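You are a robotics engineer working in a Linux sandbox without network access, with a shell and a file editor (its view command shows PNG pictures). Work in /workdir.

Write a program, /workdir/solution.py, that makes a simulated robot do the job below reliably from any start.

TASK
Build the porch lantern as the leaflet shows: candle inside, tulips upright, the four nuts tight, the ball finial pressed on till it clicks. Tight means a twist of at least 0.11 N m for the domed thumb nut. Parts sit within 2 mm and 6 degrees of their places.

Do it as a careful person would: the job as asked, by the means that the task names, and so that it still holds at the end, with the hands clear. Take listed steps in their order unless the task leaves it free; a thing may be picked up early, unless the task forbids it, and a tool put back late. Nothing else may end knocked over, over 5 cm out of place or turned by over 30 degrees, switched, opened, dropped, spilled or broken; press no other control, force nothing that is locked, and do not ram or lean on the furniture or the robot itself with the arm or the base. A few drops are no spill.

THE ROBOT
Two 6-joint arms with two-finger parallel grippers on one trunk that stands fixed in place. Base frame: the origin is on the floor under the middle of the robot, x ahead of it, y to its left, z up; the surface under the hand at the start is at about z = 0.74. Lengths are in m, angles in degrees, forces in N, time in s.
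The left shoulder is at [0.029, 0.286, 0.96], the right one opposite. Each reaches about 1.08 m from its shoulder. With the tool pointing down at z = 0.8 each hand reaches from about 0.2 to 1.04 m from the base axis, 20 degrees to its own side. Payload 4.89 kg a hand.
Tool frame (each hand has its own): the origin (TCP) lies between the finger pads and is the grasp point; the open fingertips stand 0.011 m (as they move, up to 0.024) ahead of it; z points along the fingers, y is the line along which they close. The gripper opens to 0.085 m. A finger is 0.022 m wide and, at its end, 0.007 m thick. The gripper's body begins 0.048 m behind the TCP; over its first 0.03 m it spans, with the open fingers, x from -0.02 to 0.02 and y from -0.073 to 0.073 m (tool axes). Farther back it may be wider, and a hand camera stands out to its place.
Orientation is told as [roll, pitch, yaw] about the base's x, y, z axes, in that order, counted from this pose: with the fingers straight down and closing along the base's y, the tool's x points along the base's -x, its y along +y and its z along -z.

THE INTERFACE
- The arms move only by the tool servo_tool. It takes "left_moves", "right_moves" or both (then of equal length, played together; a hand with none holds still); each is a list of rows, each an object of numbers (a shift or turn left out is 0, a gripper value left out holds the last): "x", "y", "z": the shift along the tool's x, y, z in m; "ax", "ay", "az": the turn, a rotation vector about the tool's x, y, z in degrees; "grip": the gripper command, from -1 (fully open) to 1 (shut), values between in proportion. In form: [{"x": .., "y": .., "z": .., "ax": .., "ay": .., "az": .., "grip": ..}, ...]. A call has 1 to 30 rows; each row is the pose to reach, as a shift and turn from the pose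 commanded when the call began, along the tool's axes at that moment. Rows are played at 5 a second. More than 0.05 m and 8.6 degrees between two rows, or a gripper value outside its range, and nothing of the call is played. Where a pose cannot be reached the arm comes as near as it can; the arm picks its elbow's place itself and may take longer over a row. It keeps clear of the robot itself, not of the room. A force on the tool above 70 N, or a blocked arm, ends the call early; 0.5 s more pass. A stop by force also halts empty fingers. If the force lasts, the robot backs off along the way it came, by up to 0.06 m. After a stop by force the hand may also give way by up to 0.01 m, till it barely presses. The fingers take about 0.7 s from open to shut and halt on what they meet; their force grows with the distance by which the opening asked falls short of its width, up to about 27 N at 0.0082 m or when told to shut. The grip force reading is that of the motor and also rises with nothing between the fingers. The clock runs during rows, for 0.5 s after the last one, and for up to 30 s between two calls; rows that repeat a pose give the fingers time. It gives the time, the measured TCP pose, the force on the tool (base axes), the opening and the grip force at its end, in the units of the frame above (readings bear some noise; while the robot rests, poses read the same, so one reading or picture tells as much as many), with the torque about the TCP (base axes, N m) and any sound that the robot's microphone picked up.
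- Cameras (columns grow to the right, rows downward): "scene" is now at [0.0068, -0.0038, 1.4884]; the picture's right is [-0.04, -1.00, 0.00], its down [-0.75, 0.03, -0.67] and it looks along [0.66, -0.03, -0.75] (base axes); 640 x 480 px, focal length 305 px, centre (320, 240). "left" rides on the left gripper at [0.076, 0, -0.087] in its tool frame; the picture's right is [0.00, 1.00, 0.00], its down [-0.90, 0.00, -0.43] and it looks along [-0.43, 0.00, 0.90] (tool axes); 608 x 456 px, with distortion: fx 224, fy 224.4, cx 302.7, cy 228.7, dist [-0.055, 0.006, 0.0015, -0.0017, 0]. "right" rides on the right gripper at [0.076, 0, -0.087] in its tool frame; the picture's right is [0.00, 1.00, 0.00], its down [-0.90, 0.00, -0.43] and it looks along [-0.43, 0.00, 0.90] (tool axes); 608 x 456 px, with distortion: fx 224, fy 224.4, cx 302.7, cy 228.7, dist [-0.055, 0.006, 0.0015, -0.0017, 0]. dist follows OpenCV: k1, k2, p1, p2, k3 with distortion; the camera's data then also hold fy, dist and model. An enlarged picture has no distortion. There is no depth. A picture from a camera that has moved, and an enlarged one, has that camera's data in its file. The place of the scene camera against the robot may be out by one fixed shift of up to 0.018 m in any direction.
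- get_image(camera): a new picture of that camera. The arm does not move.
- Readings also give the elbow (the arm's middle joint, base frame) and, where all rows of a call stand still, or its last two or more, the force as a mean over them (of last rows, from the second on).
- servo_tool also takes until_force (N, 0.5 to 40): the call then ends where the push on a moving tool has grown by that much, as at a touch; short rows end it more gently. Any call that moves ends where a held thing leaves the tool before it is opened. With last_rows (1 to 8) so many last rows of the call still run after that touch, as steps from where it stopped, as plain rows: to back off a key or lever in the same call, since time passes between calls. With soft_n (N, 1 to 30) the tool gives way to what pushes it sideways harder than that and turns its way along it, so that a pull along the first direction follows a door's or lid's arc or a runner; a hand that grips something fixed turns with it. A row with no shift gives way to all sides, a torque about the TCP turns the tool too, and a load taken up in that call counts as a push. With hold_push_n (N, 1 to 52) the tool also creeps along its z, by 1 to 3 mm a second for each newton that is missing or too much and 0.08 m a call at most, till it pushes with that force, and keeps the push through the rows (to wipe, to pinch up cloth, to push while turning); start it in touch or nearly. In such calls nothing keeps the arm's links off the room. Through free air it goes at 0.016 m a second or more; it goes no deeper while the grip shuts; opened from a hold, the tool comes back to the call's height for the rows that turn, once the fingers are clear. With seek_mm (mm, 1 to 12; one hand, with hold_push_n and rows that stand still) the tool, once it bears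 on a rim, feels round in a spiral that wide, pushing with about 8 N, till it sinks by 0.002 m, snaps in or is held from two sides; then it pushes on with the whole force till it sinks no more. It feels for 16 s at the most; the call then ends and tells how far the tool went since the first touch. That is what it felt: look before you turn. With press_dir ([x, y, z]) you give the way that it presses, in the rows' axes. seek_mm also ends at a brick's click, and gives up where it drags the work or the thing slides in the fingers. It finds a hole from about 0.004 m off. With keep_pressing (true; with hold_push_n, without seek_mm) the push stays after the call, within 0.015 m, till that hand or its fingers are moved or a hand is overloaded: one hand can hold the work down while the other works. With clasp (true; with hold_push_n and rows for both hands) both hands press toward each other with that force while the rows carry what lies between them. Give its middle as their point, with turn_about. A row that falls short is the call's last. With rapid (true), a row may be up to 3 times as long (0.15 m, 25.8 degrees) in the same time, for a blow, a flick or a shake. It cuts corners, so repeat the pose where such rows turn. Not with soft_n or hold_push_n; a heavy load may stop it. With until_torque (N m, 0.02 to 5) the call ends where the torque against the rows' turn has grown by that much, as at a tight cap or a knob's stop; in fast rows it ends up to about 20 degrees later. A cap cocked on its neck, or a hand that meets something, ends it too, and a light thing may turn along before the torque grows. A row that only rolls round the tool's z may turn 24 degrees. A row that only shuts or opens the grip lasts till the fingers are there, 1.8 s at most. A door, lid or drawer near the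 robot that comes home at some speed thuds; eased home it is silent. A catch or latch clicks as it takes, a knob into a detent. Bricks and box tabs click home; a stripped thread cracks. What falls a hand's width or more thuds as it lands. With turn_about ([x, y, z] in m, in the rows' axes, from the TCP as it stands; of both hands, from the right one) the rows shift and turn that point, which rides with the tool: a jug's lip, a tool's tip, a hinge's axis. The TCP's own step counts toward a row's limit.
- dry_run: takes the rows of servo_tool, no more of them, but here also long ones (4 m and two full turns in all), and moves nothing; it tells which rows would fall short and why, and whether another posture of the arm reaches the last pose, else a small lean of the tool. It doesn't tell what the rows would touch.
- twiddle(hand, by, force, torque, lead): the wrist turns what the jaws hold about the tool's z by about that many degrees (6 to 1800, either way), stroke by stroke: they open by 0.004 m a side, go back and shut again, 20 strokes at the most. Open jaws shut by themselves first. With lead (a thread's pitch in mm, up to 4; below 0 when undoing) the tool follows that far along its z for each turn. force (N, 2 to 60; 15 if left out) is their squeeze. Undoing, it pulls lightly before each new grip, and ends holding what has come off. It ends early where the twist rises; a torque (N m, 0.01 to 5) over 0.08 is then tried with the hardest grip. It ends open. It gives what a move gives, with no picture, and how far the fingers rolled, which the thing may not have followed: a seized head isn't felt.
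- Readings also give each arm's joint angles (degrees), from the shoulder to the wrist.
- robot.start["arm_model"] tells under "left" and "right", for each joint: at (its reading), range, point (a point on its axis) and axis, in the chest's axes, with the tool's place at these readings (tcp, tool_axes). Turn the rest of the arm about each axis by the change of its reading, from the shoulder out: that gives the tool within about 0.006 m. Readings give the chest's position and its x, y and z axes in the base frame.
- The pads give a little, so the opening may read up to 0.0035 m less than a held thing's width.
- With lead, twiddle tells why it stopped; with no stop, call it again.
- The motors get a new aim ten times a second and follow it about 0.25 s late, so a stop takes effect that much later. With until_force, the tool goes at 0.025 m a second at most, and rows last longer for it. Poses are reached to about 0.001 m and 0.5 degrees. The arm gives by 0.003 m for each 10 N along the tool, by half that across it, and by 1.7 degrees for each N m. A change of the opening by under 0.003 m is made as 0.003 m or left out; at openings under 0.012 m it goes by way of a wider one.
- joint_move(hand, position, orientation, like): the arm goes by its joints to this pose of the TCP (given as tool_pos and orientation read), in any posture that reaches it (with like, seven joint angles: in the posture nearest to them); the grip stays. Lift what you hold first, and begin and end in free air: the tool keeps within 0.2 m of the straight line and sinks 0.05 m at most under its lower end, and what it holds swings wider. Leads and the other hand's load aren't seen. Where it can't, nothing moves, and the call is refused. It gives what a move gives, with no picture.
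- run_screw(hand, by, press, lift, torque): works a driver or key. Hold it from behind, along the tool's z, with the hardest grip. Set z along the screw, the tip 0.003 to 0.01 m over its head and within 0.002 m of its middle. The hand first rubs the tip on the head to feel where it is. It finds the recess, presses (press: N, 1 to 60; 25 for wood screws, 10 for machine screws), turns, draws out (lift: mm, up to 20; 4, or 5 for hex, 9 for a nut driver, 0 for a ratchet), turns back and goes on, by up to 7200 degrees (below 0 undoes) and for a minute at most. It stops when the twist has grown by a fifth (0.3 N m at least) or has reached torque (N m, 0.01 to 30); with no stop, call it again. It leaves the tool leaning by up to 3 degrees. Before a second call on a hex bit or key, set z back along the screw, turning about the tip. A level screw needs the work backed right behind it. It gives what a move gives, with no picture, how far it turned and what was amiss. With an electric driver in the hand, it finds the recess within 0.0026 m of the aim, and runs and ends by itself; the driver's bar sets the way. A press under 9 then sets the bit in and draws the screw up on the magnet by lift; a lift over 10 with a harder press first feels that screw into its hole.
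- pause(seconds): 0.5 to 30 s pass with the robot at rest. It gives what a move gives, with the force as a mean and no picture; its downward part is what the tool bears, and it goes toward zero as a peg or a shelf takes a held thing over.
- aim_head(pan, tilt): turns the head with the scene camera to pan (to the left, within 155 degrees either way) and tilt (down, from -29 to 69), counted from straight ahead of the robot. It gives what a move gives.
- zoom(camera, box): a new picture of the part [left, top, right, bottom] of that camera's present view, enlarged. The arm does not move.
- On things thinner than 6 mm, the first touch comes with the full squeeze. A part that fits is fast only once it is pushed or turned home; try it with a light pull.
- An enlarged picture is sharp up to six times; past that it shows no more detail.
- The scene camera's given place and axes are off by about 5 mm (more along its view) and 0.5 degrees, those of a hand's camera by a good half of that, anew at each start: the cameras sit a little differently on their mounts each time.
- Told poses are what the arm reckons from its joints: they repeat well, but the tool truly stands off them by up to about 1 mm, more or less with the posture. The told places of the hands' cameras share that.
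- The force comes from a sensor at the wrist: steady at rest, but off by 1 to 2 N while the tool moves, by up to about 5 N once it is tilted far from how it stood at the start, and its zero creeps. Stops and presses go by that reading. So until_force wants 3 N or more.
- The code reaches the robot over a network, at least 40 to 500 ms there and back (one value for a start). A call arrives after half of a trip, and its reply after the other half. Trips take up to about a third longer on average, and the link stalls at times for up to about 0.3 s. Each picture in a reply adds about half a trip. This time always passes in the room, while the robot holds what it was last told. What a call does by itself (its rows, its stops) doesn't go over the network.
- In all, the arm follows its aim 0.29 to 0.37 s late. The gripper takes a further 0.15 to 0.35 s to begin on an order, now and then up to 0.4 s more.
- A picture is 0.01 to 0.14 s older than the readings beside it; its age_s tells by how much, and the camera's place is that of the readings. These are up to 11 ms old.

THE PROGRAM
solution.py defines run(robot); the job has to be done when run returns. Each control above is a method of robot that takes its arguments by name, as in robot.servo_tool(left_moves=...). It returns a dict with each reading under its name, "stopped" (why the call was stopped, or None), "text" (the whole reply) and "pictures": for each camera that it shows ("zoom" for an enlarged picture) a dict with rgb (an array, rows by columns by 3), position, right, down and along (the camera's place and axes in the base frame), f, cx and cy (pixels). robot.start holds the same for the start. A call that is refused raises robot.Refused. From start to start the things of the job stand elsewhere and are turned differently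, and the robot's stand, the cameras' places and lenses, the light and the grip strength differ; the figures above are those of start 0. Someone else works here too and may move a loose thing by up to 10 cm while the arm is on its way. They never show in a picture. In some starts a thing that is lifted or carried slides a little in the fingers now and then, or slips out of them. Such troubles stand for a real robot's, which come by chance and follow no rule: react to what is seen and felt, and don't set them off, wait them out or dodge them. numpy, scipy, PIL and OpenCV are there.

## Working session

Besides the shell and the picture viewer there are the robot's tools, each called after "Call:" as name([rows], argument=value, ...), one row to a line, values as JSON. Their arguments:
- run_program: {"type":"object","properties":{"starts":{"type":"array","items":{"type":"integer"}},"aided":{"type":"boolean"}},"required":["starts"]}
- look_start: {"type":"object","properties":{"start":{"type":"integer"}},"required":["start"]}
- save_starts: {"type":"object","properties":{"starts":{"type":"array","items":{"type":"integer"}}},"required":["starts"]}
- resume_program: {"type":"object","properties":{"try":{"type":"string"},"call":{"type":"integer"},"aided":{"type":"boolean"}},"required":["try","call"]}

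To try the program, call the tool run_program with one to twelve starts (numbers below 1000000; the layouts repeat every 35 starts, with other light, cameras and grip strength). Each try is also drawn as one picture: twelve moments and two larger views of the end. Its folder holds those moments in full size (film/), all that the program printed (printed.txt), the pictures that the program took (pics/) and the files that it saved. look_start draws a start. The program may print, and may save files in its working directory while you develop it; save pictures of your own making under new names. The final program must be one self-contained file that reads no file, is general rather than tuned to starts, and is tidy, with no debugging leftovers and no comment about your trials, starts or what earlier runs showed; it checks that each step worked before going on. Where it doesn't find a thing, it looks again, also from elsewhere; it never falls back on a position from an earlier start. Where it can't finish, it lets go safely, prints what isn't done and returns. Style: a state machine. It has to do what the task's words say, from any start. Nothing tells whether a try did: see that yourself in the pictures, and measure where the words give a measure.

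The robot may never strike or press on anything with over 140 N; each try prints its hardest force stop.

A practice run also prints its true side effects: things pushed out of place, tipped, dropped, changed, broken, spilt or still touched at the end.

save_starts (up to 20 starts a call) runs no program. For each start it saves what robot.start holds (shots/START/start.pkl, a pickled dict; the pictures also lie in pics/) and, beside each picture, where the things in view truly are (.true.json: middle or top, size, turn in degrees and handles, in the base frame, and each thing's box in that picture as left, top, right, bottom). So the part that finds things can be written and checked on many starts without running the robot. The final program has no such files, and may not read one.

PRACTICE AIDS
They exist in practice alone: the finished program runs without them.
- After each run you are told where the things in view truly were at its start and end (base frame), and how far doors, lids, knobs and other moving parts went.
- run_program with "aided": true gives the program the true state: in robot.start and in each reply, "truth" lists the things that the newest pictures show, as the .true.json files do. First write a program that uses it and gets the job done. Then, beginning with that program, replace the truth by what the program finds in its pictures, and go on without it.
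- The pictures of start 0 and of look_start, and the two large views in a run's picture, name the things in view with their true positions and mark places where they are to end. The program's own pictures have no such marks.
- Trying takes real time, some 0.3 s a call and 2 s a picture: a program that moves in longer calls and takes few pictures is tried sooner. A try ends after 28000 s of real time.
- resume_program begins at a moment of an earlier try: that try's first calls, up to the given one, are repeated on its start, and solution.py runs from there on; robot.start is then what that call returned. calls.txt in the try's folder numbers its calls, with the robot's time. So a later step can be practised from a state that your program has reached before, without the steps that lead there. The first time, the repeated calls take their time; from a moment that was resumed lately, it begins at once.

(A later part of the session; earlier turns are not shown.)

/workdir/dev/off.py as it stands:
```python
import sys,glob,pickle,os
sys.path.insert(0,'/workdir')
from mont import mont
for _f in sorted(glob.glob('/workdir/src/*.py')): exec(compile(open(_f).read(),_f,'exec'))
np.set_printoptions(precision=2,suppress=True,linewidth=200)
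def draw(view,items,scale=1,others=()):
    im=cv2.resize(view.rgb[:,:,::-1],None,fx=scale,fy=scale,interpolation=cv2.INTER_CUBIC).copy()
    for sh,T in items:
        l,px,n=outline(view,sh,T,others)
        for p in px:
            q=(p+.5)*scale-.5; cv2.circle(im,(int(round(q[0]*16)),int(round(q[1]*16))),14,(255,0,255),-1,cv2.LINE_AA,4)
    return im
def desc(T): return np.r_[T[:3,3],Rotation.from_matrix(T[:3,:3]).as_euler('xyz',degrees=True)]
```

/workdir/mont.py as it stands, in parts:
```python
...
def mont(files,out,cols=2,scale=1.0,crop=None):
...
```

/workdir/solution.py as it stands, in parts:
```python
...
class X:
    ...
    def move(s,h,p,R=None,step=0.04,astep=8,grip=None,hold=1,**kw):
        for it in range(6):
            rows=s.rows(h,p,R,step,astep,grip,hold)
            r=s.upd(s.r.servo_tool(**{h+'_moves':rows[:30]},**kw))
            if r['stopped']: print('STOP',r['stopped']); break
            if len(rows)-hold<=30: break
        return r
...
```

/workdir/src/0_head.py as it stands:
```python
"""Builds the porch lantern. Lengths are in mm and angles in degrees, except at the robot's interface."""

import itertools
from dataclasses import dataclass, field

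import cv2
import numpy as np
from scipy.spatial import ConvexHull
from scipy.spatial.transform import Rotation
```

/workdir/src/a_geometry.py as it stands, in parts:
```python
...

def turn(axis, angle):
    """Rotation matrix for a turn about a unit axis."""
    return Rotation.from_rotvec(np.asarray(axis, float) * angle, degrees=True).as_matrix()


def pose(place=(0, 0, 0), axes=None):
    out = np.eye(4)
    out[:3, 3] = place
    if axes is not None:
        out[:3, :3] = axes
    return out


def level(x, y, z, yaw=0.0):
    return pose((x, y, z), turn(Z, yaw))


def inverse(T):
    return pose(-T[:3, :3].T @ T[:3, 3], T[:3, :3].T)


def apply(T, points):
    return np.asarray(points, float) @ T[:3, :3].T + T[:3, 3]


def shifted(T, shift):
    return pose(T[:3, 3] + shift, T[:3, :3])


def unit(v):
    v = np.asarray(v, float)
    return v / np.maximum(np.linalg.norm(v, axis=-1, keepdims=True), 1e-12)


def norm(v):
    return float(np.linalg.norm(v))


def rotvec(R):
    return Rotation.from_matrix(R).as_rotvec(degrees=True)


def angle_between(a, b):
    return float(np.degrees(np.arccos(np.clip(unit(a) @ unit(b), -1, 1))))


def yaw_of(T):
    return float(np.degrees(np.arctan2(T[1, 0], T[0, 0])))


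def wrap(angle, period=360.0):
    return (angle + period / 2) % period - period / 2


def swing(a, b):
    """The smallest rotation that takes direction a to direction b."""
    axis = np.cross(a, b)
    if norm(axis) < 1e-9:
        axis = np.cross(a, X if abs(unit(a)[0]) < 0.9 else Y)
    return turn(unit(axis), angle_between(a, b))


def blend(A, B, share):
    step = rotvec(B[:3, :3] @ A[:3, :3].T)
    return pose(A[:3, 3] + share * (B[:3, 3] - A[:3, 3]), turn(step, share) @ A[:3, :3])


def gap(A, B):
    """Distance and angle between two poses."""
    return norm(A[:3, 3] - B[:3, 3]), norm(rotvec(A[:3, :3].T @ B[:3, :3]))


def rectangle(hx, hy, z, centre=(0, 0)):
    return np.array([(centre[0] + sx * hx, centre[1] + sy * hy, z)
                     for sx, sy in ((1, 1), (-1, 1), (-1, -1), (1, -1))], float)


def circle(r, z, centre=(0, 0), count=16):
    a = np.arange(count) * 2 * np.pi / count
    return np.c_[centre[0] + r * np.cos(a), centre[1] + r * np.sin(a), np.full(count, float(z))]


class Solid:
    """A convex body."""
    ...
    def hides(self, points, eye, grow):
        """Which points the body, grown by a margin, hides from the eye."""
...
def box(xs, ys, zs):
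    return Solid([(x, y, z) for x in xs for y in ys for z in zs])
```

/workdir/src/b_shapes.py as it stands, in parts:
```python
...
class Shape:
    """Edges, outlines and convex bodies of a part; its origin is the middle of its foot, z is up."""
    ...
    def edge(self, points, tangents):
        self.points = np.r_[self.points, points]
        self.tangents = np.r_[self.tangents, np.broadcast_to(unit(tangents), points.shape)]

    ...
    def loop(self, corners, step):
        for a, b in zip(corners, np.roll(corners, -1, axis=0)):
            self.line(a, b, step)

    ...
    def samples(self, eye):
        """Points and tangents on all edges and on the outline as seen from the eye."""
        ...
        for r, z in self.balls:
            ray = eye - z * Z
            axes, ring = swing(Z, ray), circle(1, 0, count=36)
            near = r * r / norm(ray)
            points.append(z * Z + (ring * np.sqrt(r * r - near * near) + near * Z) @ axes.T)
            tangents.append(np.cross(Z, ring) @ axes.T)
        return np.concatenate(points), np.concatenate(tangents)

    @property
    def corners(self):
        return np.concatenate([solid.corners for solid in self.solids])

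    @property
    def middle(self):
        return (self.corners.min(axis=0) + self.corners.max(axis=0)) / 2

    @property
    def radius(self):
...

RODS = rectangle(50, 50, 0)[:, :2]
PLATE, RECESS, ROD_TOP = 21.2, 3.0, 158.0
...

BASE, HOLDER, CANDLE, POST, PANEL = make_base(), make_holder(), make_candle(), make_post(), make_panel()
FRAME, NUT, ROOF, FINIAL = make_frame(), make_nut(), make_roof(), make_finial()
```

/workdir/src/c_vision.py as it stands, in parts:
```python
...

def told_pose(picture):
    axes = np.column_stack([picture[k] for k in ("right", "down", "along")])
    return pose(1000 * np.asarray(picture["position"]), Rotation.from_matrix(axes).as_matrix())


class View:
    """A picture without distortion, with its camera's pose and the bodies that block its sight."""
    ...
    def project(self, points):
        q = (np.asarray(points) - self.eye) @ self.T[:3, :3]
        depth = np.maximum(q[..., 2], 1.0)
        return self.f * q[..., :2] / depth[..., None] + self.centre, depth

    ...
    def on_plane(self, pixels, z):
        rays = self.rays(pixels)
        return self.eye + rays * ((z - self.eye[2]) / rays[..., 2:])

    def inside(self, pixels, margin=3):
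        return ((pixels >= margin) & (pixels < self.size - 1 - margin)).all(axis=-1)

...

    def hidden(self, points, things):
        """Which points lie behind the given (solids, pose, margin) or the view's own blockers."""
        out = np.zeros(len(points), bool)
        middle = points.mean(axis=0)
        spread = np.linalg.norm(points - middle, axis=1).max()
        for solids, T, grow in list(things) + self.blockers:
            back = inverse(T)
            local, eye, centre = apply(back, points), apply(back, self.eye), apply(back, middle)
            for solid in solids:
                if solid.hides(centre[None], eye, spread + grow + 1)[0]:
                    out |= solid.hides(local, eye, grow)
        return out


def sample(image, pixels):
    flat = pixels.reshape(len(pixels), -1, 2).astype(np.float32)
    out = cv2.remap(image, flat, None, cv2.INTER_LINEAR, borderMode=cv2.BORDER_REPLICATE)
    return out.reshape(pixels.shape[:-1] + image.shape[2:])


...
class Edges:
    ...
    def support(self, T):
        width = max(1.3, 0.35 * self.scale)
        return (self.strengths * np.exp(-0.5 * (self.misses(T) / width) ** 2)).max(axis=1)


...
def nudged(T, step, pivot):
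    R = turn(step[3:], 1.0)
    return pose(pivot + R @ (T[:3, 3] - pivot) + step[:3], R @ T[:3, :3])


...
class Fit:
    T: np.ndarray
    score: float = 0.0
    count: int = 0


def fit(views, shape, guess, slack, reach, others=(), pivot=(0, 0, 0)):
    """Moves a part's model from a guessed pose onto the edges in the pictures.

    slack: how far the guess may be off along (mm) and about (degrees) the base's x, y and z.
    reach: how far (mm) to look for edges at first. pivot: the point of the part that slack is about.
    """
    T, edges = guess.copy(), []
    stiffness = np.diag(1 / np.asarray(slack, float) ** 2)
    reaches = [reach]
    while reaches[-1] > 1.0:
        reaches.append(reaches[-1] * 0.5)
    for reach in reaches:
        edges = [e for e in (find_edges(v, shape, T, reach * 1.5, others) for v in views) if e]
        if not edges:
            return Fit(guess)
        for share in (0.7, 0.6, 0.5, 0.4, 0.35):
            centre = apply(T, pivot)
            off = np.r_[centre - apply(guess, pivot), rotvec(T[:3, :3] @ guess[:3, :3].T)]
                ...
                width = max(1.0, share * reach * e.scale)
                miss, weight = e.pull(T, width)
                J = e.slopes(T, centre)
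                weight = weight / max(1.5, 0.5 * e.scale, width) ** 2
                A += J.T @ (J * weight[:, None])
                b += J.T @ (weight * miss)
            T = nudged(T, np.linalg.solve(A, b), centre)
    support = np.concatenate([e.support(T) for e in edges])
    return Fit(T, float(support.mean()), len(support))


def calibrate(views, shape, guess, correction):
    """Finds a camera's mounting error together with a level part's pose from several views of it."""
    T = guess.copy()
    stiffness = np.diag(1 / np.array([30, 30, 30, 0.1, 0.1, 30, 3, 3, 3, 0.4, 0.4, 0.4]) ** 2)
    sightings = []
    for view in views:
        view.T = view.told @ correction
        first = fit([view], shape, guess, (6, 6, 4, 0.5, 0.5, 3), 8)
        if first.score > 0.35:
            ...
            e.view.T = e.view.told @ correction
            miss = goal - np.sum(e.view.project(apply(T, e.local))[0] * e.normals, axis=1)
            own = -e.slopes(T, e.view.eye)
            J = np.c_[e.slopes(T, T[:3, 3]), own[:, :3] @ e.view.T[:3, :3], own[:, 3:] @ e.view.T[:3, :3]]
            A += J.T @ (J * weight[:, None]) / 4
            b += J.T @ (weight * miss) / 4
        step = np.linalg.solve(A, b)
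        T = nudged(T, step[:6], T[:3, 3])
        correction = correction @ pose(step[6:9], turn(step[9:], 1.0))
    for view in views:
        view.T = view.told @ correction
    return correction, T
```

View /workdir/tmp/a.png

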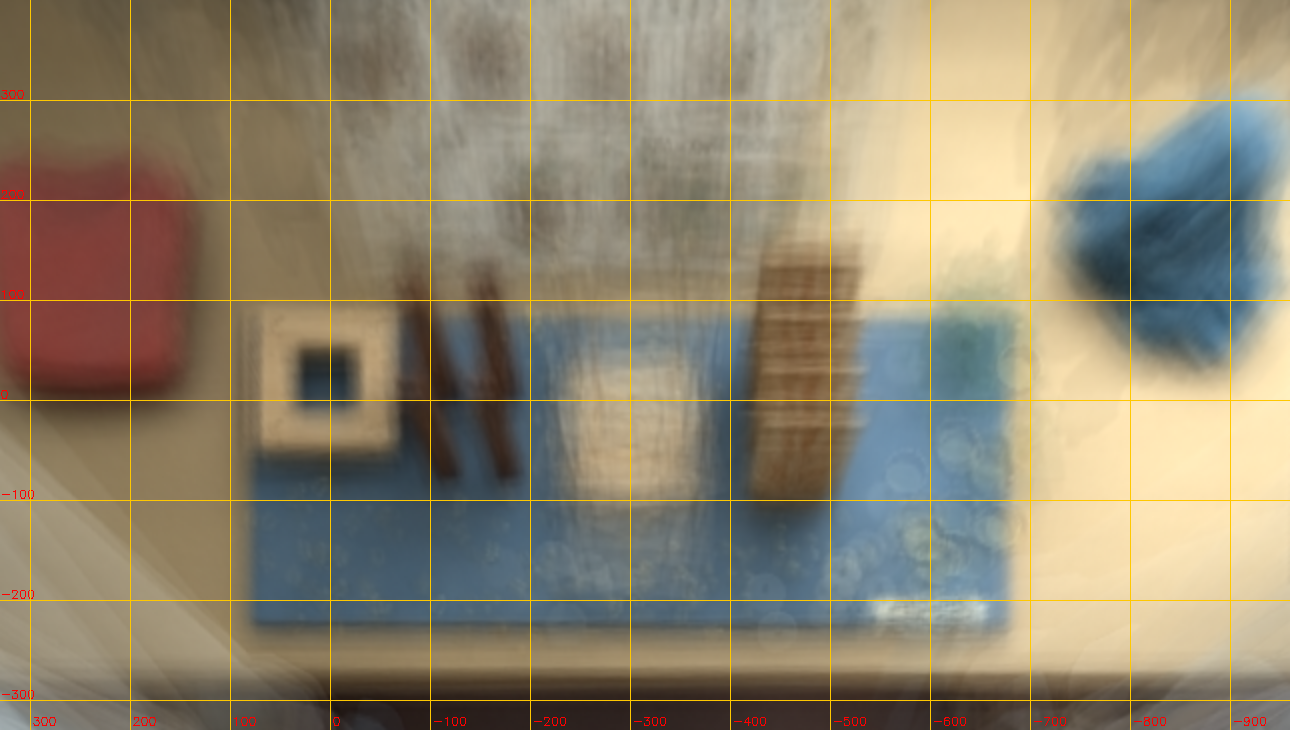

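```bash
cd /workdir; python3 - <<'E'
p='src/a_geometry.py'; s=open(p).read()
s=s.replace('''def turn(axis, angle):
    """Rotation matrix for a turn about a unit axis."""
    return Rotation.from_rotvec(np.asarray(axis, float) * angle, degrees=True).as_matrix()
''','''def turn(axis, angle=1.0):
    """Rotation matrix for a turn about an axis, by the angle times the axis' length."""
    return cv2.Rodrigues(np.radians(np.asarray(axis, float) * angle))[0]
''')
s=s.replace('''def yaw_of(T):''','''def signed_angle(a, b, axis):
    """The turn about a unit axis that brings a in line with b."""
    return float(np.degrees(np.arctan2(np.cross(a, b) @ axis, a @ b - (a @ axis) * (b @ axis))))


def yaw_of(T):''')
s=s.replace('''def unit(v):''','''def moved(T, x=0.0, y=0.0, z=0.0):
    """The pose shifted along its own axes."""
    return T @ pose((x, y, z))


def unit(v):''')
s+='''

class Bodies:
    """Convex bodies put in their places, for measuring clearances."""

    def __init__(self, placed):
        self.items = [(apply(T, s.corners), s.planes[:, :3] @ T[:3, :3].T, T[:3, :3].T)
                      for solids, T in placed for s in solids]
        self.low = np.array([c.min(axis=0) for c, _, _ in self.items]).reshape(-1, 3)
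        self.high = np.array([c.max(axis=0) for c, _, _ in self.items]).reshape(-1, 3)

    def clearance(self, other, enough, least=-np.inf):
        """The smallest gap to the other bodies (negative in overlap), told up to `enough`."""
        rough = np.maximum(self.low[:, None] - other.high, other.low - self.high[:, None]).max(axis=2)
        best = enough
        for flat in np.argsort(rough, axis=None):
            i, j = divmod(flat, len(other.items))
            if rough[i, j] >= best or best < least:
                break
            (a, a_faces, a_axes), (b, b_faces, b_axes) = self.items[i], other.items[j]
            across = np.cross(a_axes[:, None], b_axes[None]).reshape(-1, 3)
            across = across[np.linalg.norm(across, axis=1) > 0.05]
            axes = np.r_[a_faces, b_faces, unit(across), [unit(a.mean(axis=0) - b.mean(axis=0))]].T
            on_a, on_b = a @ axes, b @ axes
            apart = np.maximum(on_a.min(axis=0) - on_b.max(axis=0), on_b.min(axis=0) - on_a.max(axis=0))
            best = min(best, max(apart.max(), rough[i, j]))
        return best

'''
open(p,'w').write(s)

p='src/b_shapes.py'; s=open(p).read()
s=s.replace('''    @property
    def corners(self):''','''    def add(self, other, T):
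        """Takes in another part that stands upright at T."""
        self.edge(apply(T, other.points), other.tangents @ T[:3, :3].T)
        for cx, cy, r, z, dr, dz in other.flanks:
            self.flanks.append((*apply(T, (cx, cy, 0))[:2], r, z + T[2, 3], dr, dz))
        self.solids += [Solid(apply(T, solid.corners)) for solid in other.solids]

    @cached_property
    def filling(self):
        """Points spread through the part's volume."""
        low, high = self.corners.min(axis=0), self.corners.max(axis=0)
        points = low + (high - low) * (np.outer(np.arange(1, 2000), (0.8191725, 0.6710436, 0.5497005)) % 1)
        return points[np.min([solid.distance(points) for solid in self.solids], axis=0) < -0.5][:60]

    @cached_property
    def corners(self):''')
s=s.replace('''    @property
    def middle''','''    @cached_property
    def middle''').replace('''    @property
    def radius''','''    @cached_property
    def radius''')
s=s.replace('''BASE, HOLDER, CANDLE,''','''def make_mat():
    """Its origin is the middle of its top."""
    s = Shape("mat", "blue", 180, shade=0.3)
    s.loop(rectangle(*MAT_HALF, 0), 12)
    s.solids.append(box((-MAT_HALF[0], MAT_HALF[0]), (-MAT_HALF[1], MAT_HALF[1]), (-MAT_THICKNESS, 0)))
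    return s


def make_leaflet():
    """A tent card; its origin is the middle of its front edge."""
    s = Shape("leaflet", "paper", 360)
    face = np.array([(0, 210, 0), (140, 210, 262), (140, -210, 262), (0, -210, 0)], float)
    s.loop(face, 12)
    s.solids.append(Solid(np.r_[face, face + 6 * X]))
    return s


MAT, LEAFLET = make_mat(), make_leaflet()
PANEL_RACK = [box((-36, 36), (-12, -3), (0, 16)), box((-36, 36), (3, 12), (0, 16))]
FRAME_RESTS = [box((-58, -42), (-42, 42), (-12, 0)), box((42, 58), (-42, 42), (-12, 0))]
BASE, HOLDER, CANDLE,''')
s=s.replace('''RODS = rect''','''MAT_HALF, MAT_THICKNESS = (150.0, 375.0), 8.0
RODS = rect''')
open(p,'w').write(s)
p='src/0_head.py'; s=open(p).read()
s=s.replace("from dataclasses import dataclass, field\n","from dataclasses import dataclass, field\nfrom functools import cached_property, lru_cache\n")
open(p,'w').write(s)

p='src/c_vision.py'; s=open(p).read()
s=s.replace('''def told_pose''','''# For each colour: the range of red over blue, and of green over both less a share of the former.
COLOURS = {"blue": ((-0.7, -0.13), (-0.05, 0.19)), "wood": ((0.24, 0.9), (-0.06, 0.085)),
           "walnut": ((0.15, 1.2), (-0.4, -0.045)), "brass": ((0.1, 3.0), (0.09, 0.7)),
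           "green": ((-0.6, 0.1), (0.16, 0.7)), "wax": ((-0.03, 0.29), (0.0, 0.15)),
           "paper": ((-0.12, 0.24), (-0.05, 0.12))}


def told_pose''')
s=s.replace('''    def hidden(self''','''    def coloured(self, colour):
        """How much each pixel looks like the colour, from 0 to 1."""
        if colour not in self.cache:
            _, warm, green = cv2.split(self.tones(1.0))
            out = np.ones_like(warm)
            for value, (low, high), soft in zip((warm, green - 0.15 * warm), COLOURS[colour], (0.1, 0.04)):
                out *= np.clip(0.5 + np.minimum(value - low, high - value) / soft, 0, 1)
            self.cache[colour] = out
        return self.cache[colour]

    def edginess(self, shade, spread):
        """For eight edge directions: how strong an edge lies within `spread` pixels."""
        key = (shade, spread)
        if key not in self.cache:
            tones = self.tones(1.0 if spread < 8 else 2.0) * np.float32([shade, 1, 1])
            gx, gy = (cv2.Sobel(tones, -1, *order) / 4 for order in ((1, 0), (0, 1)))
            whole = np.sum(gx * gx + gy * gy, axis=2) + 1e-9
            strength, layers = whole / (whole + (0.08 if spread < 8 else 0.05) ** 2), []
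            disc = cv2.getStructuringElement(cv2.MORPH_ELLIPSE, (2 * spread - 1,) * 2)
            for a in np.arange(8) * np.pi / 8:
                share = np.sum((gx * np.float32(np.cos(a)) + gy * np.float32(np.sin(a))) ** 2, axis=2) / whole
                layers.append(cv2.blur(cv2.dilate(strength * share ** 4, disc), (spread | 1,) * 2))
            self.cache[key] = np.array(layers)
        return self.cache[key]

    def hidden(self''')
s=s.replace('''def fit(views, shape, guess, slack, reach, others=(), pivot=(0, 0, 0)):
    """Moves a part's model from a guessed pose onto the edges in the pictures.

    slack: how far the guess may be off along (mm) and about (degrees) the base's x, y and z.
    reach: how far (mm) to look for edges at first. pivot: the point of the part that slack is about.
    """
    T, edges = guess.copy(), []
    stiffness = np.diag(1 / np.asarray(slack, float) ** 2)
    reaches = [reach]
''','''def colour_share(views, shape, T, others=()):
    """How much of what can be seen of the part has its colour."""
    points, shares = apply(T, shape.filling), []
    for view in views:
        pixels = view.project(points)[0]
        seen = view.inside(pixels) & ~view.hidden(points, others)
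        if seen.any():
            shares.append(sample(view.coloured(shape.colour), pixels[seen][:, None])[:, 0])
    return float(np.concatenate(shares).mean()) if shares else 0.0


def fit(views, shape, guess, slack, reach, others=(), pivot=None, axes=np.eye(3)):
    """Moves a part's model from a guessed pose onto the edges in the pictures.

    slack: how far the guess may be off along (mm) and about (degrees) the given axes.
    reach: how far (mm) to look for edges at first. pivot: the point of the part that slack is about.
    """
    T, edges = guess.copy(), []
    pivot = shape.middle if pivot is None else pivot
    frame = np.kron(np.eye(2), axes)
    stiffness = frame @ np.diag(1 / np.asarray(slack, float) ** 2) @ frame.T
    reaches = [reach]
''')
s=s.replace("return Fit(T, float(support.mean()), len(support))","return Fit(T, float(support.mean()), len(support), colour_share(views, shape, T, others))")
s=s.replace("    count: int = 0\n","""    count: int = 0
    colour: float = 0.0

    @property
    def merit(self):
        return self.score * min(1.0, self.colour / 0.6) * min(1.0, self.count / 25)
""")
s=s.replace("turn(step[3:], 1.0)","turn(step[3:])").replace("turn(step[9:], 1.0)","turn(step[9:])")
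s=s.replace('''def calibrate(''','''def look_up(view, image, places, points, layers=None):
    """Sum of an image's values at the points put at each place, and how many fell in the picture."""
    axes = view.T[:3, :3].astype(np.float32)
    q = ((places - view.eye).astype(np.float32) @ axes)[:, None] + points.astype(np.float32) @ axes
    zoom = view.f / np.maximum(q[..., 2], 1)
    u, v = ((q[..., k] * zoom + np.float32(view.centre[k] + 0.5)).astype(np.int32) for k in (0, 1))
    seen = (u >= 0) & (u < view.size[0]) & (v >= 0) & (v < view.size[1])
    u, v = u * seen, v * seen
    return ((image[v, u] if layers is None else image[layers, v, u]) * seen).sum(axis=1), seen.sum(axis=1)


def scan(views, shape, stances, places, step, keep):
    """Tries a part in each stance at each place, and returns the likeliest poses, well apart."""
    found = []
    for stance in stances:
        filling = apply(stance, shape.filling[:12])
        total, count = np.sum([look_up(v, v.coloured(shape.colour), places, filling) for v in views], axis=0)
        colour = total / np.maximum(count, 8)
        spots, colour = places[colour > 0.4], colour[colour > 0.4]
        if not len(spots):
            continue
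        eye = apply(inverse(stance), (1, 1, 5000))
        points, tangents = shape.samples(eye)
        tangents = tangents @ stance[:3, :3].T
        seen = ~np.any([solid.hides(points, eye, -0.15) for solid in shape.solids], axis=0)
        seen &= np.abs(tangents[:, 2]) < 0.95
        pick = np.flatnonzero(seen)[np.linspace(0, seen.sum() - 1, min(seen.sum(), 48)).astype(int)]
        points, tangents = apply(stance, points[pick]), tangents[pick]
        total, count = np.zeros(len(spots)), np.zeros(len(spots))
        for view in views:
            middle = view.on_plane(view.size / 2, spots[0, 2])
            pixels, depth = view.project(points + middle)
            along = view.project(points + middle + tangents)[0] - pixels
            layers = np.round(np.arctan2(along[:, 0], -along[:, 1]) * 8 / np.pi).astype(int) % 8
            spread = int(np.clip(round(0.7 * step * view.f / np.median(depth)), 2, 14))
            part, number = look_up(view, view.edginess(shape.shade, spread), spots, points, layers)
            total, count = total + part, count + number
        score = total / np.maximum(count, 0.8 * len(points)) * np.minimum(1, colour / 0.7)
        for _ in range(keep):
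            best = int(np.argmax(score))
            if score[best] > 0.2:
                found.append((score[best], shifted(stance, spots[best])))
            score[np.linalg.norm(spots - spots[best], axis=1) < 3 * step] = 0
    poses = []
    for _, T in sorted(found, key=lambda item: -item[0]):
        near = [P for P in poses if norm(apply(P, shape.middle) - apply(T, shape.middle)) < 3 * step]
        if len(near) < 3 and all(gap(P, T)[1] > 35 for P in near):
            poses.append(T)
            if len(poses) == keep:
                break
    return poses


def calibrate(''')
open(p,'w').write(s)
E
cat > src/d_arm.py <<'E'
# ---------------------------------------------------------------- the arms

class Trouble(Exception):
    """A step did not work out; the state machine recovers and tries again."""


DOWN = np.diag([-1.0, 1.0, -1.0])
WIDE = 85.0


def upright(yaw):
    """Tool axes with the fingers straight down."""
    return turn(Z, yaw) @ DOWN


def fingertip(opening):
    """How far the fingertips stand ahead of the TCP."""
    return float(np.sqrt(57.5 ** 2 - (opening / 2 - 5.5) ** 2)) - 33.0


def prism(half_width, outline):
    return Solid([(x, y, z) for x in (-half_width, half_width) for y, z in outline])


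HAND = [Solid(np.r_[rectangle(20, 18, -48), rectangle(21, 38, -70), circle(42, -88, count=8), circle(41, -160, count=8)]),
        box((-56, -30), (-17, 17), (-124, -83)), box((30, 75), (-6, 6), (-127, -102)),
        box((62, 100), (-14, 14), (-122, -81))]
WRIST = [Solid(np.r_[circle(42, -160, count=8), circle(42, -300, count=8)])]


@lru_cache(maxsize=None)
def fingers(opening):
    """The bodies of both fingers in the tool's frame, at an opening in whole mm."""
    y, tip = opening / 2, fingertip(opening)
    ky, kz = np.interp(opening, (0, 45, 85), (57, 63, 63)), np.interp(opening, (0, 45, 85), (-67, -79, -90))
    pieces = [(11, [(y, tip), (y + 7.5, tip), (y + 7.5, tip - 38), (y, tip - 38)]),
              (8, [(y + 7, tip - 5), (y + 14.5, tip - 8), (y + 14.5, tip - 38), (y + 7, tip - 38)]),
              (14, [(y + 1, tip - 40), (y + 14, tip - 37), (y + 32, tip - 45), (y + 33, tip - 56), (y + 1, tip - 50)]),
              (20, [(y + 1, tip - 44), (y + 14, tip - 42), (20, -85), (6, -80)]),
              (14, [(y + 19, tip - 51), (y + 33, tip - 49), (ky + 7, kz + 3), (ky, kz - 8), (ky - 8, kz - 3)])]
    return [prism(half, [(side * a, b) for a, b in points]) for half, points in pieces for side in (-1, 1)]


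@lru_cache(maxsize=None)
def tube(radius, start, end):
    return [Solid(np.r_[circle(radius, start, count=8), circle(radius, end, count=8)])]


class Chain:
    """An arm's joints, and the way to reach a pose in the posture that it starts in."""

    def __init__(self, start, side):
        model, used = start["arm_model"][side], [0, 1, 3, 4, 5, 6]
        chest = pose(1000 * np.array(start["chest position"]), np.array(start["chest axes"]).T)
        self.at, self.ranges = np.array(model["at"])[used], np.array(model["range"])[used]
        self.points = apply(chest, 1000 * np.array(model["point"])[used])
        self.axes = unit(np.array(model["axis"])[used] @ chest[:3, :3].T)
        self.tool = chest @ pose(1000 * np.array(model["tcp"]), np.array(model["tool_axes"]).T)
        self.length = (self.tool[:3, 3] - self.points[4]) @ self.tool[:3, 2]
        self.roll_sense = np.sign(self.axes[5] @ self.tool[:3, 2])

    def solve(self, T):
        """Joint angles and the forearm's and wrist's bodies for a tool pose; None out of reach."""
        (foot, shoulder, elbow, wrist, _, _), (up, n, _, _, bend, _) = self.points, self.axes
        home = self.tool[:3, 3] - self.length * self.tool[:3, 2]
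        goal = T[:3, 3] - self.length * T[:3, 2]
        aside, radius = (home - foot) @ n, norm(np.cross(goal - foot, up))
        if radius < abs(aside) + 50:
            return None
        slant = np.degrees(np.arccos(aside / radius)) * np.sign(signed_angle(n, home - foot, up))
        pan = wrap(signed_angle(n, goal - foot, up) - slant)
        panned = turn(up, pan)
        goal, R = foot + panned.T @ (goal - foot), panned.T @ T[:3, :3]
        new_bend = unit(np.cross(n, R[:, 2])) * np.sign(np.cross(n, self.tool[:3, 2]) @ bend)
        knuckle = goal - ((home - wrist) @ bend) * new_bend
        upper, fore, span = (v - (v @ n) * n for v in (elbow - shoulder, wrist - elbow, knuckle - shoulder))
        cosine = (span @ span - upper @ upper - fore @ fore) / (2 * norm(upper) * norm(fore))
        if abs(cosine) > 0.97:
            return None
        was = signed_angle(upper, fore, n)
        flex = np.degrees(np.arccos(cosine)) * np.sign(was) - was
        lift = signed_angle(upper + turn(n, flex) @ fore, span, n)
        pitch = signed_angle(bend, new_bend, n)
        carried = turn(n, pitch) @ self.tool[:3, :3]
        sway = signed_angle(carried[:, 2], R[:, 2], new_bend)
        roll = signed_angle(turn(new_bend, sway) @ carried[:, 0], R[:, 0], R[:, 2]) * self.roll_sense
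        senses = [1, 1, np.sign(self.axes[2] @ n), np.sign(self.axes[3] @ n), 1, 1]
        angles = self.at + np.array([pan, lift, flex, pitch - lift - flex, sway, roll]) * senses
        angles[5] = wrap(angles[5])
        elbow = shoulder + turn(n, lift) @ upper + ((wrist - shoulder) @ n) * n
        wrist = knuckle + ((wrist - knuckle) @ n) * n
        links = []
        for a, b, radius, beyond in ((wrist, elbow, 48, 45), (knuckle, goal, 44, 62), (wrist, knuckle, 44, 62)):
            place = pose(foot + panned @ (a - foot), panned @ swing(Z, b - a))
            links.append((tube(radius, -beyond, round(norm(b - a))), place))
        return angles, links

    def allows(self, angles, margin=8.0):
        return bool(np.all((angles > self.ranges[:, 0] + margin) & (angles < self.ranges[:, 1] - margin))
                    and 22 < angles[4] < 158)


class Arm:
    def __init__(self, robot, readings, side):
        self.robot, self.readings, self.side = robot, readings, side
        self.sign = 1 if side == "left" else -1
        self.chain = Chain(robot.start, side)
        self.lens = {k: v for k, v in robot.start["pictures"][side].items() if k != "rgb"}
        self.lens["size"] = robot.start["pictures"][side]["rgb"].shape[1::-1]
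        self.mount = inverse(self.T) @ told_pose(self.lens)
        self.correction = np.eye(4)
        self.held = None        # a Thing, with its pose in the tool's frame

    def read(self, name):
        return np.asarray(self.readings[f"{self.side}_{name}"], float)

    @property
    def T(self):
        axes = Rotation.from_euler("xyz", self.read("orientation"), degrees=True).as_matrix() @ DOWN
        return pose(1000 * self.read("tool_pos"), axes)

    @property
    def opening(self):
        return 1000 * float(self.read("opening"))

    @property
    def force(self):
        return self.read("ft_force")

    @property
    def roll(self):
        return float(self.read("joint angles")[-1])

    def call(self, name, **arguments):
        try:
            reply = getattr(self.robot, name)(**arguments)
        except self.robot.Refused as refusal:
            raise Trouble(f"{name} was refused: {refusal}")
        self.readings.update(reply)
        return reply

    def play(self, poses, opening=None, **options):
        """Runs through tool poses, one per row. Returns why it stopped early, or None."""
        poses = list(poses)
        while poses:
            back, rows = inverse(self.T), []
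            while poses and len(rows) < 30:
                step = back @ poses[0]
                twist = rotvec(step[:3, :3])
                if rows and norm(twist) > 150:
                    break
                poses.pop(0)
                rows.append(dict(zip(("x", "y", "z", "ax", "ay", "az"), map(float, np.r_[step[:3, 3] / 1000, twist]))))
                if opening is not None:
                    rows[-1]["grip"] = float(np.clip(1 - 2 * opening / WIDE, -1, 1))
            reply = self.call("servo_tool", **{f"{self.side}_moves": rows}, **options)
            if reply["stopped"]:
                return reply["stopped"]
        return None

    def line(self, goal, step=30.0, start=None):
        start = self.T if start is None else start
        distance, angle = gap(start, goal)
        count = max(1, int(np.ceil(max(distance / step, angle / 7.0))))
        return [blend(start, goal, (k + 1) / count) for k in range(count)]

    def go(self, goal, step=30.0, **options):
        """A straight move."""
        return self.play(self.line(goal, step) + [goal], **options)

    def settle(self, goal):
        """A straight move that is repeated until the readings agree with the goal."""
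        for _ in range(3):
            distance, angle = gap(self.T, goal)
            if distance < 0.2 and angle < 0.12:
                return
            if self.go(goal, 15.0):
                raise Trouble("the hand met something")

    def set_opening(self, opening):
        self.play([self.T] * 2, opening)

    def bodies(self, T, opening, load=None):
        """The gripper, the wrist, the forearm and a load, at a tool pose; None if it can't be reached."""
        solved = self.chain.solve(T)
        if solved is None or not self.chain.allows(solved[0]):
            return None
        placed = [(fingers(round(opening)) + HAND + WRIST, T)] + solved[1]
        return Bodies(placed + ([(load.shape.solids, T @ load.T)] if load else []))

    def crossing(self, start, goal):
        """Poses along a straight line, with the last joint turning the way that its range allows."""
        ends = [self.chain.solve(T) for T in (start, goal)]
        if any(end is None for end in ends):
            return None
        first, last = (end[0][5] for end in ends)
        lean, spin = angle_between(start[:3, 2], goal[:3, 2]), abs(last - first) + abs(ends[1][0][0] - ends[0][0][0])
        count = int(np.ceil(max(gap(start, goal)[0] / 42, np.hypot(lean, spin) / 7.2, 1)))
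        tip, poses = rotvec(swing(start[:3, 2], goal[:3, 2])), []
        for share in np.arange(1, count + 1) / count:
            T = pose(start[:3, 3] + share * (goal[:3, 3] - start[:3, 3]), turn(tip, share) @ start[:3, :3])
            solved = self.chain.solve(T)
            if solved is None:
                return None
            lack = (first + share * (last - first) - solved[0][5]) * self.chain.roll_sense
            poses.append(T @ pose(axes=turn(Z, lack)))
        return poses[:-1] + [goal]

    def route(self, goal, obstacles):
        """The lowest way up, across and down to a pose that keeps clear of the obstacles."""
        start = self.T
        for height in max(start[2, 3], goal[2, 3]) + np.array([0, 25, 50, 80, 110, 150, 200, 260]):
            up, over = shifted(start, (height - start[2, 3]) * Z), shifted(goal, (height - goal[2, 3]) * Z)
            across = self.crossing(up, over)
            if across is None:
                continue
            checks = [blend(a, b, s) for a, b in zip([up] + across, across) for s in (0.5, 1.0)]
            ends = [self.bodies(T, self.opening, self.held) for T in (up, over)]
            if any(end is None for end in ends):
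                continue
            need = min(16.0, *(end.clearance(obstacles, 16.0) - 1 for end in ends))
            if need < (12.0 if len(across) > 1 else 1.0):
                continue
            placed = (self.bodies(T, self.opening, self.held) for T in checks)
            if all(b is not None and b.clearance(obstacles, need, need) >= need for b in placed):
                rise = self.line(up, 35, start) + [up] if height > start[2, 3] + 1 else []
                fall = [over] + self.line(goal, 30, over) if height > goal[2, 3] + 1 else []
                return rise + across + fall + [goal]
        raise Trouble("no clear way for the arm")

    def travel(self, goal, obstacles):
        stop = self.play(self.route(goal, obstacles))
        if stop:
            raise Trouble(f"the arm stopped on its way: {stop}")
        distance, angle = gap(self.T, goal)
        if distance > 60 or angle > 25:
            raise Trouble("the arm fell short")
        if distance > 2 or angle > 1.5:
            self.go(goal)
            if gap(self.T, goal)[0] > 4:
                raise Trouble("the arm fell short")

    def vantage(self, point, distance, axes):
        """The tool pose with the given axes that has a point in the middle of the picture."""
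        return pose(point - axes @ apply(self.mount, distance * Z), axes)

    def look(self, points):
        """An enlarged picture that takes in the given points."""
        picture = zoom_on(self, self.side, self.lens, self.T @ self.mount, points)
        blockers = [(fingers(round(self.opening)) + HAND[:1], self.T, 1.5)]
        return View(picture, self.correction, blockers)


def zoom_on(arm, camera, lens, T, points):
    q = apply(inverse(T), np.reshape(points, (-1, 3)))
    xy = np.clip(q[:, :2] / np.maximum(q[:, 2:], 10), -1.6, 1.6)
    k1, k2 = lens.get("dist", (0, 0))[:2]
    r2 = np.sum(xy ** 2, axis=1, keepdims=True)
    pixels = lens["f"] * xy * (1 + k1 * r2 + k2 * r2 ** 2) + (lens["cx"], lens["cy"])
    size = np.array(lens["size"], float)
    low, high = np.clip(pixels.min(axis=0), 0, size), np.clip(pixels.max(axis=0), 0, size)
    half = size * np.clip(np.max((high - low) / size), 1 / 6, 1) / 2
    middle = np.clip((low + high) / 2, half, size - half)
    edges = [int(round(v)) for v in (*(middle - half), *(middle + half))]
    return arm.call("zoom", camera=camera, box=edges)["pictures"]["zoom"]

E
cat > build.sh <<'E'
#!/bin/bash
# build.sh [dev driver]: joins src (and a dev driver) into solution.py
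cd /workdir; python3 - "$@" <<'P'
import sys,glob
parts=[open(f).read().strip('\n') for f in sorted(glob.glob('src/*.py'))+sys.argv[1:]]
open('solution.py','w').write('\n\n\n'.join(parts)+'\n')
P
python3 -c "import ast;ast.parse(open('/workdir/solution.py').read())"
E
chmod +x build.sh
cd dev; cat > t1.py <<'E'
from off import *
import json,time
st=pickle.load(open('/workdir/shots/0/start.pkl','rb'))
class R: start=st
for side in('left','right'):
    a=Arm(R,dict(st),side)
    print(a.chain.solve(a.T)[0], st[side+'_joint angles'], desc(a.mount))
a=Arm(R,dict(st),'left')
print(a.chain.solve(pose((666.2,160,980.3),upright(0)))[0],'[11.5, 24.2, 0.0, 84.4, 108.6, 90.1, 11.4]')
print(a.chain.solve(pose((666.2,160,980.3),upright(60)@turn(Y,40)))[0])
t=time.time(); 
for i in range(100): b=a.bodies(a.T,40)
print((time.time()-t)/100)
def grid(xs,ys,z,step): 
    g=np.mgrid[xs[0]:xs[1]:step,ys[0]:ys[1]:step].reshape(2,-1).T; return np.c_[g,np.full(len(g),z)]
ims=[]
for s in range(25):
    st=pickle.load(open(f'/workdir/shots/{s}/start.pkl','rb'))
    T=json.load(open(f'/workdir/shots/{s}/pics/000_scene.true.json'))['things']
    fr=[t for t in T if 'frame' in t['name']][0]; F=level(*(np.array(fr['centre'])*1000*[1,1,0]),fr['yaw']+90)
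    v=View(st['pictures']['scene']); t=time.time()
    c=scan([v],MAT,[level(0,0,0,y) for y in range(-15,16,3)],grid((250,900),(-300,300),749,12),12,3)
    f=max((fit([v],MAT,T,(30,30,.1,.01,.01,5),20) for T in c),key=lambda f:f.merit)
    c=scan([v],LEAFLET,[level(70,0,0,yaw_of(f.T)+y) for y in range(-24,25,4)],apply(f.T,grid((80,320),(-250,250),-8,12)),12,3)
    g=max((fit([v],LEAFLET,T,(30,30,8,.5,.5,8),20) for T in c),key=lambda f:f.merit,default=Fit(np.eye(4)))
    print(s,desc(inverse(F)@f.T)[[0,1,5]],round(f.merit,2),desc(inverse(f.T)@g.T),round(g.score,2),round(g.colour,2),round(time.time()-t,1))
    ims.append(draw(v,[(MAT,f.T),(LEAFLET,g.T)])[60:370,130:520])
mont(ims[:12],'/workdir/tmp/a.png',4)
E
python3 t1.py
```

```text
[ 13.07   5.2  100.36 105.65  90.02  12.98] [13.1, 5.2, 0.0, 100.3, 105.6, 90.1, 13.0] [ 75.45   0.07 -88.13 -25.51   0.07  89.87]
[-11.7    8.43  99.28 107.72  90.   -11.7 ] [-11.7, 8.4, 0.0, 99.3, 107.7, 90.0, -11.7] [ 77.4   -0.2  -87.1  -25.52   0.03  89.91]
[ 11.48  24.23  84.41 108.64  90.    11.49] [11.5, 24.2, 0.0, 84.4, 108.6, 90.1, 11.4]
[-0.75 30.76 77.1  84.64 56.46 52.17]
0.0019833922386169435
0 [ -73.58 -298.61   -0.  ] 0.73 [236.54 -34.25 -17.47  -0.24  -0.01  -7.47] 0.72 0.8 1.0
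1 [ -75.26 -287.28   -0.53] 0.71 [198.21  41.22 -15.7   -0.12   0.19  -1.85] 0.75 0.86 0.7
2 [ -82.21 -282.51   -0.04] 0.69 [217.09 -52.11  -4.17   0.19   0.14  -1.67] 0.76 0.82 0.7
3 [ -81.48 -301.9    -0.11] 0.59 [213.4   50.26  -0.99  -0.07   0.2   -1.21] 0.66 0.9 0.7
4 [ -64.   -288.74    0.47] 0.66 [226.1   24.29   5.84  -0.01   0.13   0.36] 0.66 0.91 0.8
5 [ -74.53 -306.95    0.07] 0.64 [200.96 -38.02  -1.72   0.13   0.11   0.04] 0.73 0.9 0.7
6 [ -88.98 -306.87   -0.18] 0.69 [205.18  72.27  -2.14  -0.4    0.25  -5.53] 0.69 0.84 0.9
7 [ -77.19 -299.63   -0.66] 0.73 [202.37  51.36  -2.07  -0.17   0.1   -0.79] 0.62 0.92 0.7
8 [ -88.87 -286.56    0.05] 0.64 [183.2   58.18 -30.53   0.61  -0.17  -1.16] 0.67 0.82 0.8
9 [ -75.15 -291.43    0.27] 0.69 [216.43 -11.1   -0.31  -0.27   0.13  -9.09] 0.69 0.84 0.6
10 [ -72.47 -292.43   -0.42] 0.67 [219.87  64.73  -9.34  -0.4    0.37  -7.04] 0.7 0.9 0.7
11 [ -96.96 -303.45   -0.06] 0.76 [230.91  84.73  -6.39  -0.12   0.15  -0.73] 0.71 0.92 0.6
12 [ -71.79 -300.07    0.15] 0.61 [195.84 -39.31  -0.49  -0.08   0.19   0.23] 0.73 0.83 0.6
13 [ -73.03 -292.92    0.45] 0.49 [195.23  69.47   4.51   0.05   0.87   0.97] 0.74 0.85 0.8
14 [ -75.16 -298.56   -0.05] 0.7 [206.83   3.    -3.01  -0.08   0.27  -5.03] 0.7 0.83 0.6
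15 [ -70.5  -294.67    0.65] 0.73 [221.   -63.07  -8.07   0.14   0.25   4.36] 0.79 0.83 0.6
16 [ -87.35 -296.31   -0.36] 0.59 [218.52  69.88   4.26  -0.19   0.54   3.56] 0.82 0.9 0.6
17 [ -79.07 -297.17    0.73] 0.76 [218.62  40.99  -9.69   0.22   0.15   6.41] 0.76 0.91 0.6
18 [ -79.39 -307.55    0.06] 0.69 [212.77  65.46  -3.9   -0.18   0.26   8.87] 0.78 0.85 0.7
19 [-118.03 -303.63    0.21] 0.62 [252.42  40.58   1.39  -0.59   0.7   -5.57] 0.79 0.9 0.7
20 [-101.63 -285.25   -0.37] 0.7 [260.24  31.79 -17.92   0.09  -0.01   3.22] 0.53 0.91 0.7
21 [ -75.2  -302.42   -0.86] 0.65 [198.85   9.87  -5.78  -0.17   0.33   1.3 ] 0.68 0.85 0.7
22 [ -76.24 -304.61   -0.72] 0.7 [228.55 -17.64  -0.31   0.44   0.18  11.92] 0.81 0.89 0.6
23 [ -97.37 -297.14   -0.12] 0.72 [195.75 -25.44  -7.12  -0.18   0.56   4.34] 0.81 0.9 0.7
24 [ -80.86 -300.9    -0.26] 0.67 [218.49  94.74  -6.54  -0.39   0.05  -8.88] 0.65 0.77 0.7
```

```bash
cd /workdir; cat > src/e_bench.py <<'E'
# ---------------------------------------------------------------- what stands where

TABLE_GUESS = 741.0
KIT = {FRAME: 1, PANEL: 4, POST: 4, ROOF: 1, CANDLE: 1, HOLDER: 1, FINIAL: 1, NUT: 4}
SMALL = (NUT, FINIAL)
SURE, PLAUSIBLE = 0.55, 0.42     # merits of a fit


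@dataclass(eq=False)
class Thing:
    shape: Shape
    T: np.ndarray

    @property
    def middle(self):
        return apply(self.T, self.shape.middle)

    @property
    def tilt(self):
        return angle_between(self.T[:3, 2], Z)

    @property
    def bottom(self):
        return float(apply(self.T, self.shape.corners)[:, 2].min())

    @property
    def top(self):
        return float(apply(self.T, self.shape.corners)[:, 2].max())


def resting(shape, tilt, heading, spin=0.0, lift=0.0):
    """The part tipped by `tilt` toward `heading`, with its middle over the origin and its bottom at `lift`."""
    axes = turn(Z, heading) @ turn(Y, tilt) @ turn(Z, spin)
    T = pose(-axes @ shape.middle, axes)
    return shifted(T, (lift - Thing(shape, T).bottom) * Z)


LYING = {FINIAL: 83.5, ROOF: 131.0}


def stances(shape, fallen):
    """The ways in which a part may rest: as laid out, or after a fall."""
    lying = LYING.get(shape, 90.0)
    if shape in SMALL:
        return [resting(shape, lying, h) for h in range(0, 360, 20)] + [resting(shape, 0, 0)]
    if not fallen or shape.name == "base":
        period, step = min(shape.spin, 180 if shape is PANEL else 90), 15 if shape is POST else 5
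        lifts = (0, 12) if shape is FRAME else (0,)
        return [resting(shape, 0, h, lift=lift) for h in range(0, max(period, 1), step) for lift in lifts]
    if shape is FRAME:
        return [resting(shape, 10, h, spin) for h in range(0, 360, 45) for spin in range(0, 90, 6)]
    step, spin = (15, 0) if shape in (HOLDER, CANDLE, ROOF) else (5, 90 if shape is PANEL else 0)
    out = [resting(shape, lying, h, spin) for h in range(0, 180 if shape in (POST, PANEL) else 360, step)]
    return out + ([resting(shape, 180, 0)] if shape is HOLDER else [])


def grid(xs, ys, step):
    return np.mgrid[xs[0]:xs[1] + 1:step, ys[0]:ys[1] + 1:step, 0:1].reshape(3, -1).T.astype(float)


def look_alikes(shape, T):
    """Other poses that a rough search can't tell from this one."""
    about = lambda R, centre: pose(centre - R @ centre, R)
    thing = Thing(shape, T)
    if shape is POST:
        turns = [T @ level(0, 0, 0, a) for a in (90, 180, 270)]
        flips = [P @ about(turn(X, 180), shape.middle) for P in [T] + turns] if thing.tilt > 45 else []
        return turns + flips
    if shape in (HOLDER, CANDLE, ROOF) and thing.tilt < 40:
        return [about(turn(Z, h) @ turn(Y, 17) @ turn(Z, -h) @ swing(T[:3, 2], Z), thing.middle) @ T
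                for h in range(0, 360, 90)]
    if shape is NUT or (shape is HOLDER and thing.tilt > 40):
        return [T @ about(turn(X, 180), shape.middle)]
    return []


def refine(views, shape, T, others, reach=4.0):
    """The best fit near a rough pose."""
    if shape.name == "base" or (shape in (POST, FRAME) and Thing(shape, T).tilt < 3):
        slack = (6, 6, 3, 0.15, 0.15, 6)
    else:
        slack = (6, 6, 4, 3, 3, 6) if shape is PANEL else (6, 6, 5, 9, 9, 12)
    best = fit(views, shape, T, slack, reach, others)
    if best.merit > 0.25:
        rivals = [fit(views, shape, P, slack, 1.0 if shape is POST else 3.0, others) for P in look_alikes(shape, best.T)]
        best = max([best] + rivals, key=lambda f: f.merit)
    return best


class Bench:
    def __init__(self):
        self.mat = None
        self.leaflet = None
        self.fixtures = []
        self.base = None
        self.fitted = []        # Things with their poses in the base's frame
        self.loose = []

    def on_mat(self, points, margin=0.0):
        return (np.abs(apply(inverse(self.mat), points)[..., :2]) < np.array(MAT_HALF) - margin).all(axis=-1)

    def floor(self, points):
        return self.mat[2, 3] - MAT_THICKNESS * ~self.on_mat(points)

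    def on_floor(self, points):
        return np.c_[points[:, :2], self.floor(points)]

    def everywhere(self, step, beyond=60):
        x, y = np.array(MAT_HALF) + beyond
        return self.on_floor(apply(self.mat, grid((-x, x), (-y, y), step)))

    def around(self, point, radius, step):
        return self.on_floor(point + grid((-radius, radius), (-radius, radius), step))

    def lantern(self):
        """The base with all that is on it, as one shape."""
        shape = Shape("base", "wood", 90)
        shape.add(BASE, np.eye(4))
        shape.filling = BASE.filling
        for thing in self.fitted:
            shape.add(thing.shape, thing.T)
        return shape

    def lantern_parts(self):
        if self.base is None:
            return []
        return [(BASE.solids, self.base)] + [(t.shape.solids, self.base @ t.T) for t in self.fitted]

    def surroundings(self, without=None):
        """Everything off the lantern, but for the bench's top."""
        leaflet = [] if self.leaflet is None else [(LEAFLET.solids, self.leaflet)]
        return self.fixtures + leaflet + [(t.shape.solids, t.T) for t in self.loose if t is not without]

    def things(self, without=None):
        return self.surroundings(without) + self.lantern_parts()

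    def ground(self):
        return [(MAT.solids + [box((-400, 600), (-900, 900), (-60, -MAT_THICKNESS))], self.mat)]

    def obstacles(self, without=None):
        return Bodies(self.things(without) + self.ground())

    def screens(self, without=None):
        return [(solids, T, 0.5) for solids, T in self.things(without)]

    def count(self, shape):
        return sum(t.shape is shape for t in self.loose + self.fitted)

    def is_free(self, thing):
        return Bodies([(thing.shape.solids, thing.T)]).clearance(Bodies(self.things(thing)), 0) > -3.5

    def is_resting(self, thing):
        return -6 < thing.bottom - self.floor(thing.middle) < 18 or thing.tilt > 5 and thing.bottom > self.mat[2, 3] - 14

    def search(self, views, shape, places, step, wanted=1, fallen=False):
        """Adds up to `wanted` parts of a shape that the views show and that aren't known yet."""
        rough = scan(views, shape, stances(shape, fallen), places, step, 3 * wanted + 5)
        fits, found = [fit(views, shape, T, (6, 6, 3, 1, 1, 8), step + 1.0, self.screens()) for T in rough], []
        for first in sorted(fits, key=lambda f: -f.merit):
            if len(found) == wanted or first.merit < 0.2:
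                break
            if not self.is_free(Thing(shape, first.T)):
                continue
            best = refine(views, shape, first.T, self.screens(), 3.0)
            thing = Thing(shape, best.T)
            if best.merit > PLAUSIBLE and self.is_free(thing) and self.is_resting(thing) \
                    and not self.is_other_kind(views, thing, best.merit):
                self.loose.append(thing)
                found.append(thing)
                log(f"found a {shape.name} at {thing.middle.round(1)}, tilt {thing.tilt:.0f}, merit {best.merit:.2f}")
        return found

    def is_other_kind(self, views, thing, merit):
        """Nuts and the finial are alike from afar."""
        if thing.shape not in SMALL:
            return False
        other = NUT if thing.shape is FINIAL else FINIAL
        if self.count(other) == KIT[other]:
            return False
        rough = scan(views, other, stances(other, False), self.around(thing.middle, 10, 2), 2, 3)
        return any(fit(views, other, T, (6, 6, 4, 6, 6, 12), 3.0, self.screens(thing)).merit > merit + 0.08 for T in rough)

    def search_base(self, views, places, step):
        shape = self.lantern()
        rough = scan(views, shape, stances(shape, False), places, step, 6)
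        best = max((fit(views, shape, T, (8, 8, 6, 0.1, 0.1, 5), step + 2.0) for T in rough),
                   key=lambda f: f.merit, default=Fit(None))
        return best.T if best.merit > PLAUSIBLE else None

E
cat >> src/0_head.py <<'E'

def log(text):
    print(text)
E
cat > dev/e4.py <<'E'
import pickle
def run(robot):
    rd=dict(robot.start); arms={s:Arm(robot,rd,s) for s in('left','right')}; none=Bodies([([box((0,1),(0,1),(0,1))],np.eye(4))])
    for a in arms.values(): a.travel(pose((380,a.sign*520,1090),upright(0)),none)
    sc=robot.start['pictures']['scene']; lens=dict(sc,size=(640,480))
    pic=zoom_on(a,'scene',lens,told_pose(sc),[(x,y,749) for x in(230,1000) for y in(-450,450)]); v=View(pic)
    c=scan([v],MAT,[level(0,0,0,y) for y in range(-15,16,3)],grid((250,900),(-300,300),12)+749*Z,12,3)
    mat=max((fit([v],MAT,T,(30,30,.1,.01,.01,5),20) for T in c),key=lambda f:f.merit).T
    out=dict(scene=pic,mat=mat,views=[])
    for a in arms.values():
        for y in(280,95):
            a.travel(mat@pose((45,a.sign*y,290),upright(0)),none)
            p=zoom_on(a,a.side,a.lens,a.T@a.mount,apply(mat,[(x,a.sign*y+dy,0) for x in(-200,210) for dy in(-150,150)]))
            out['views'].append((a.side,p,a.T))
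        a.travel(pose((380,a.sign*520,1090),upright(0)),none)
    pickle.dump(out,open('survey.pkl','wb'))
E
./build.sh dev/e4.py
```

```text
(no output)
```

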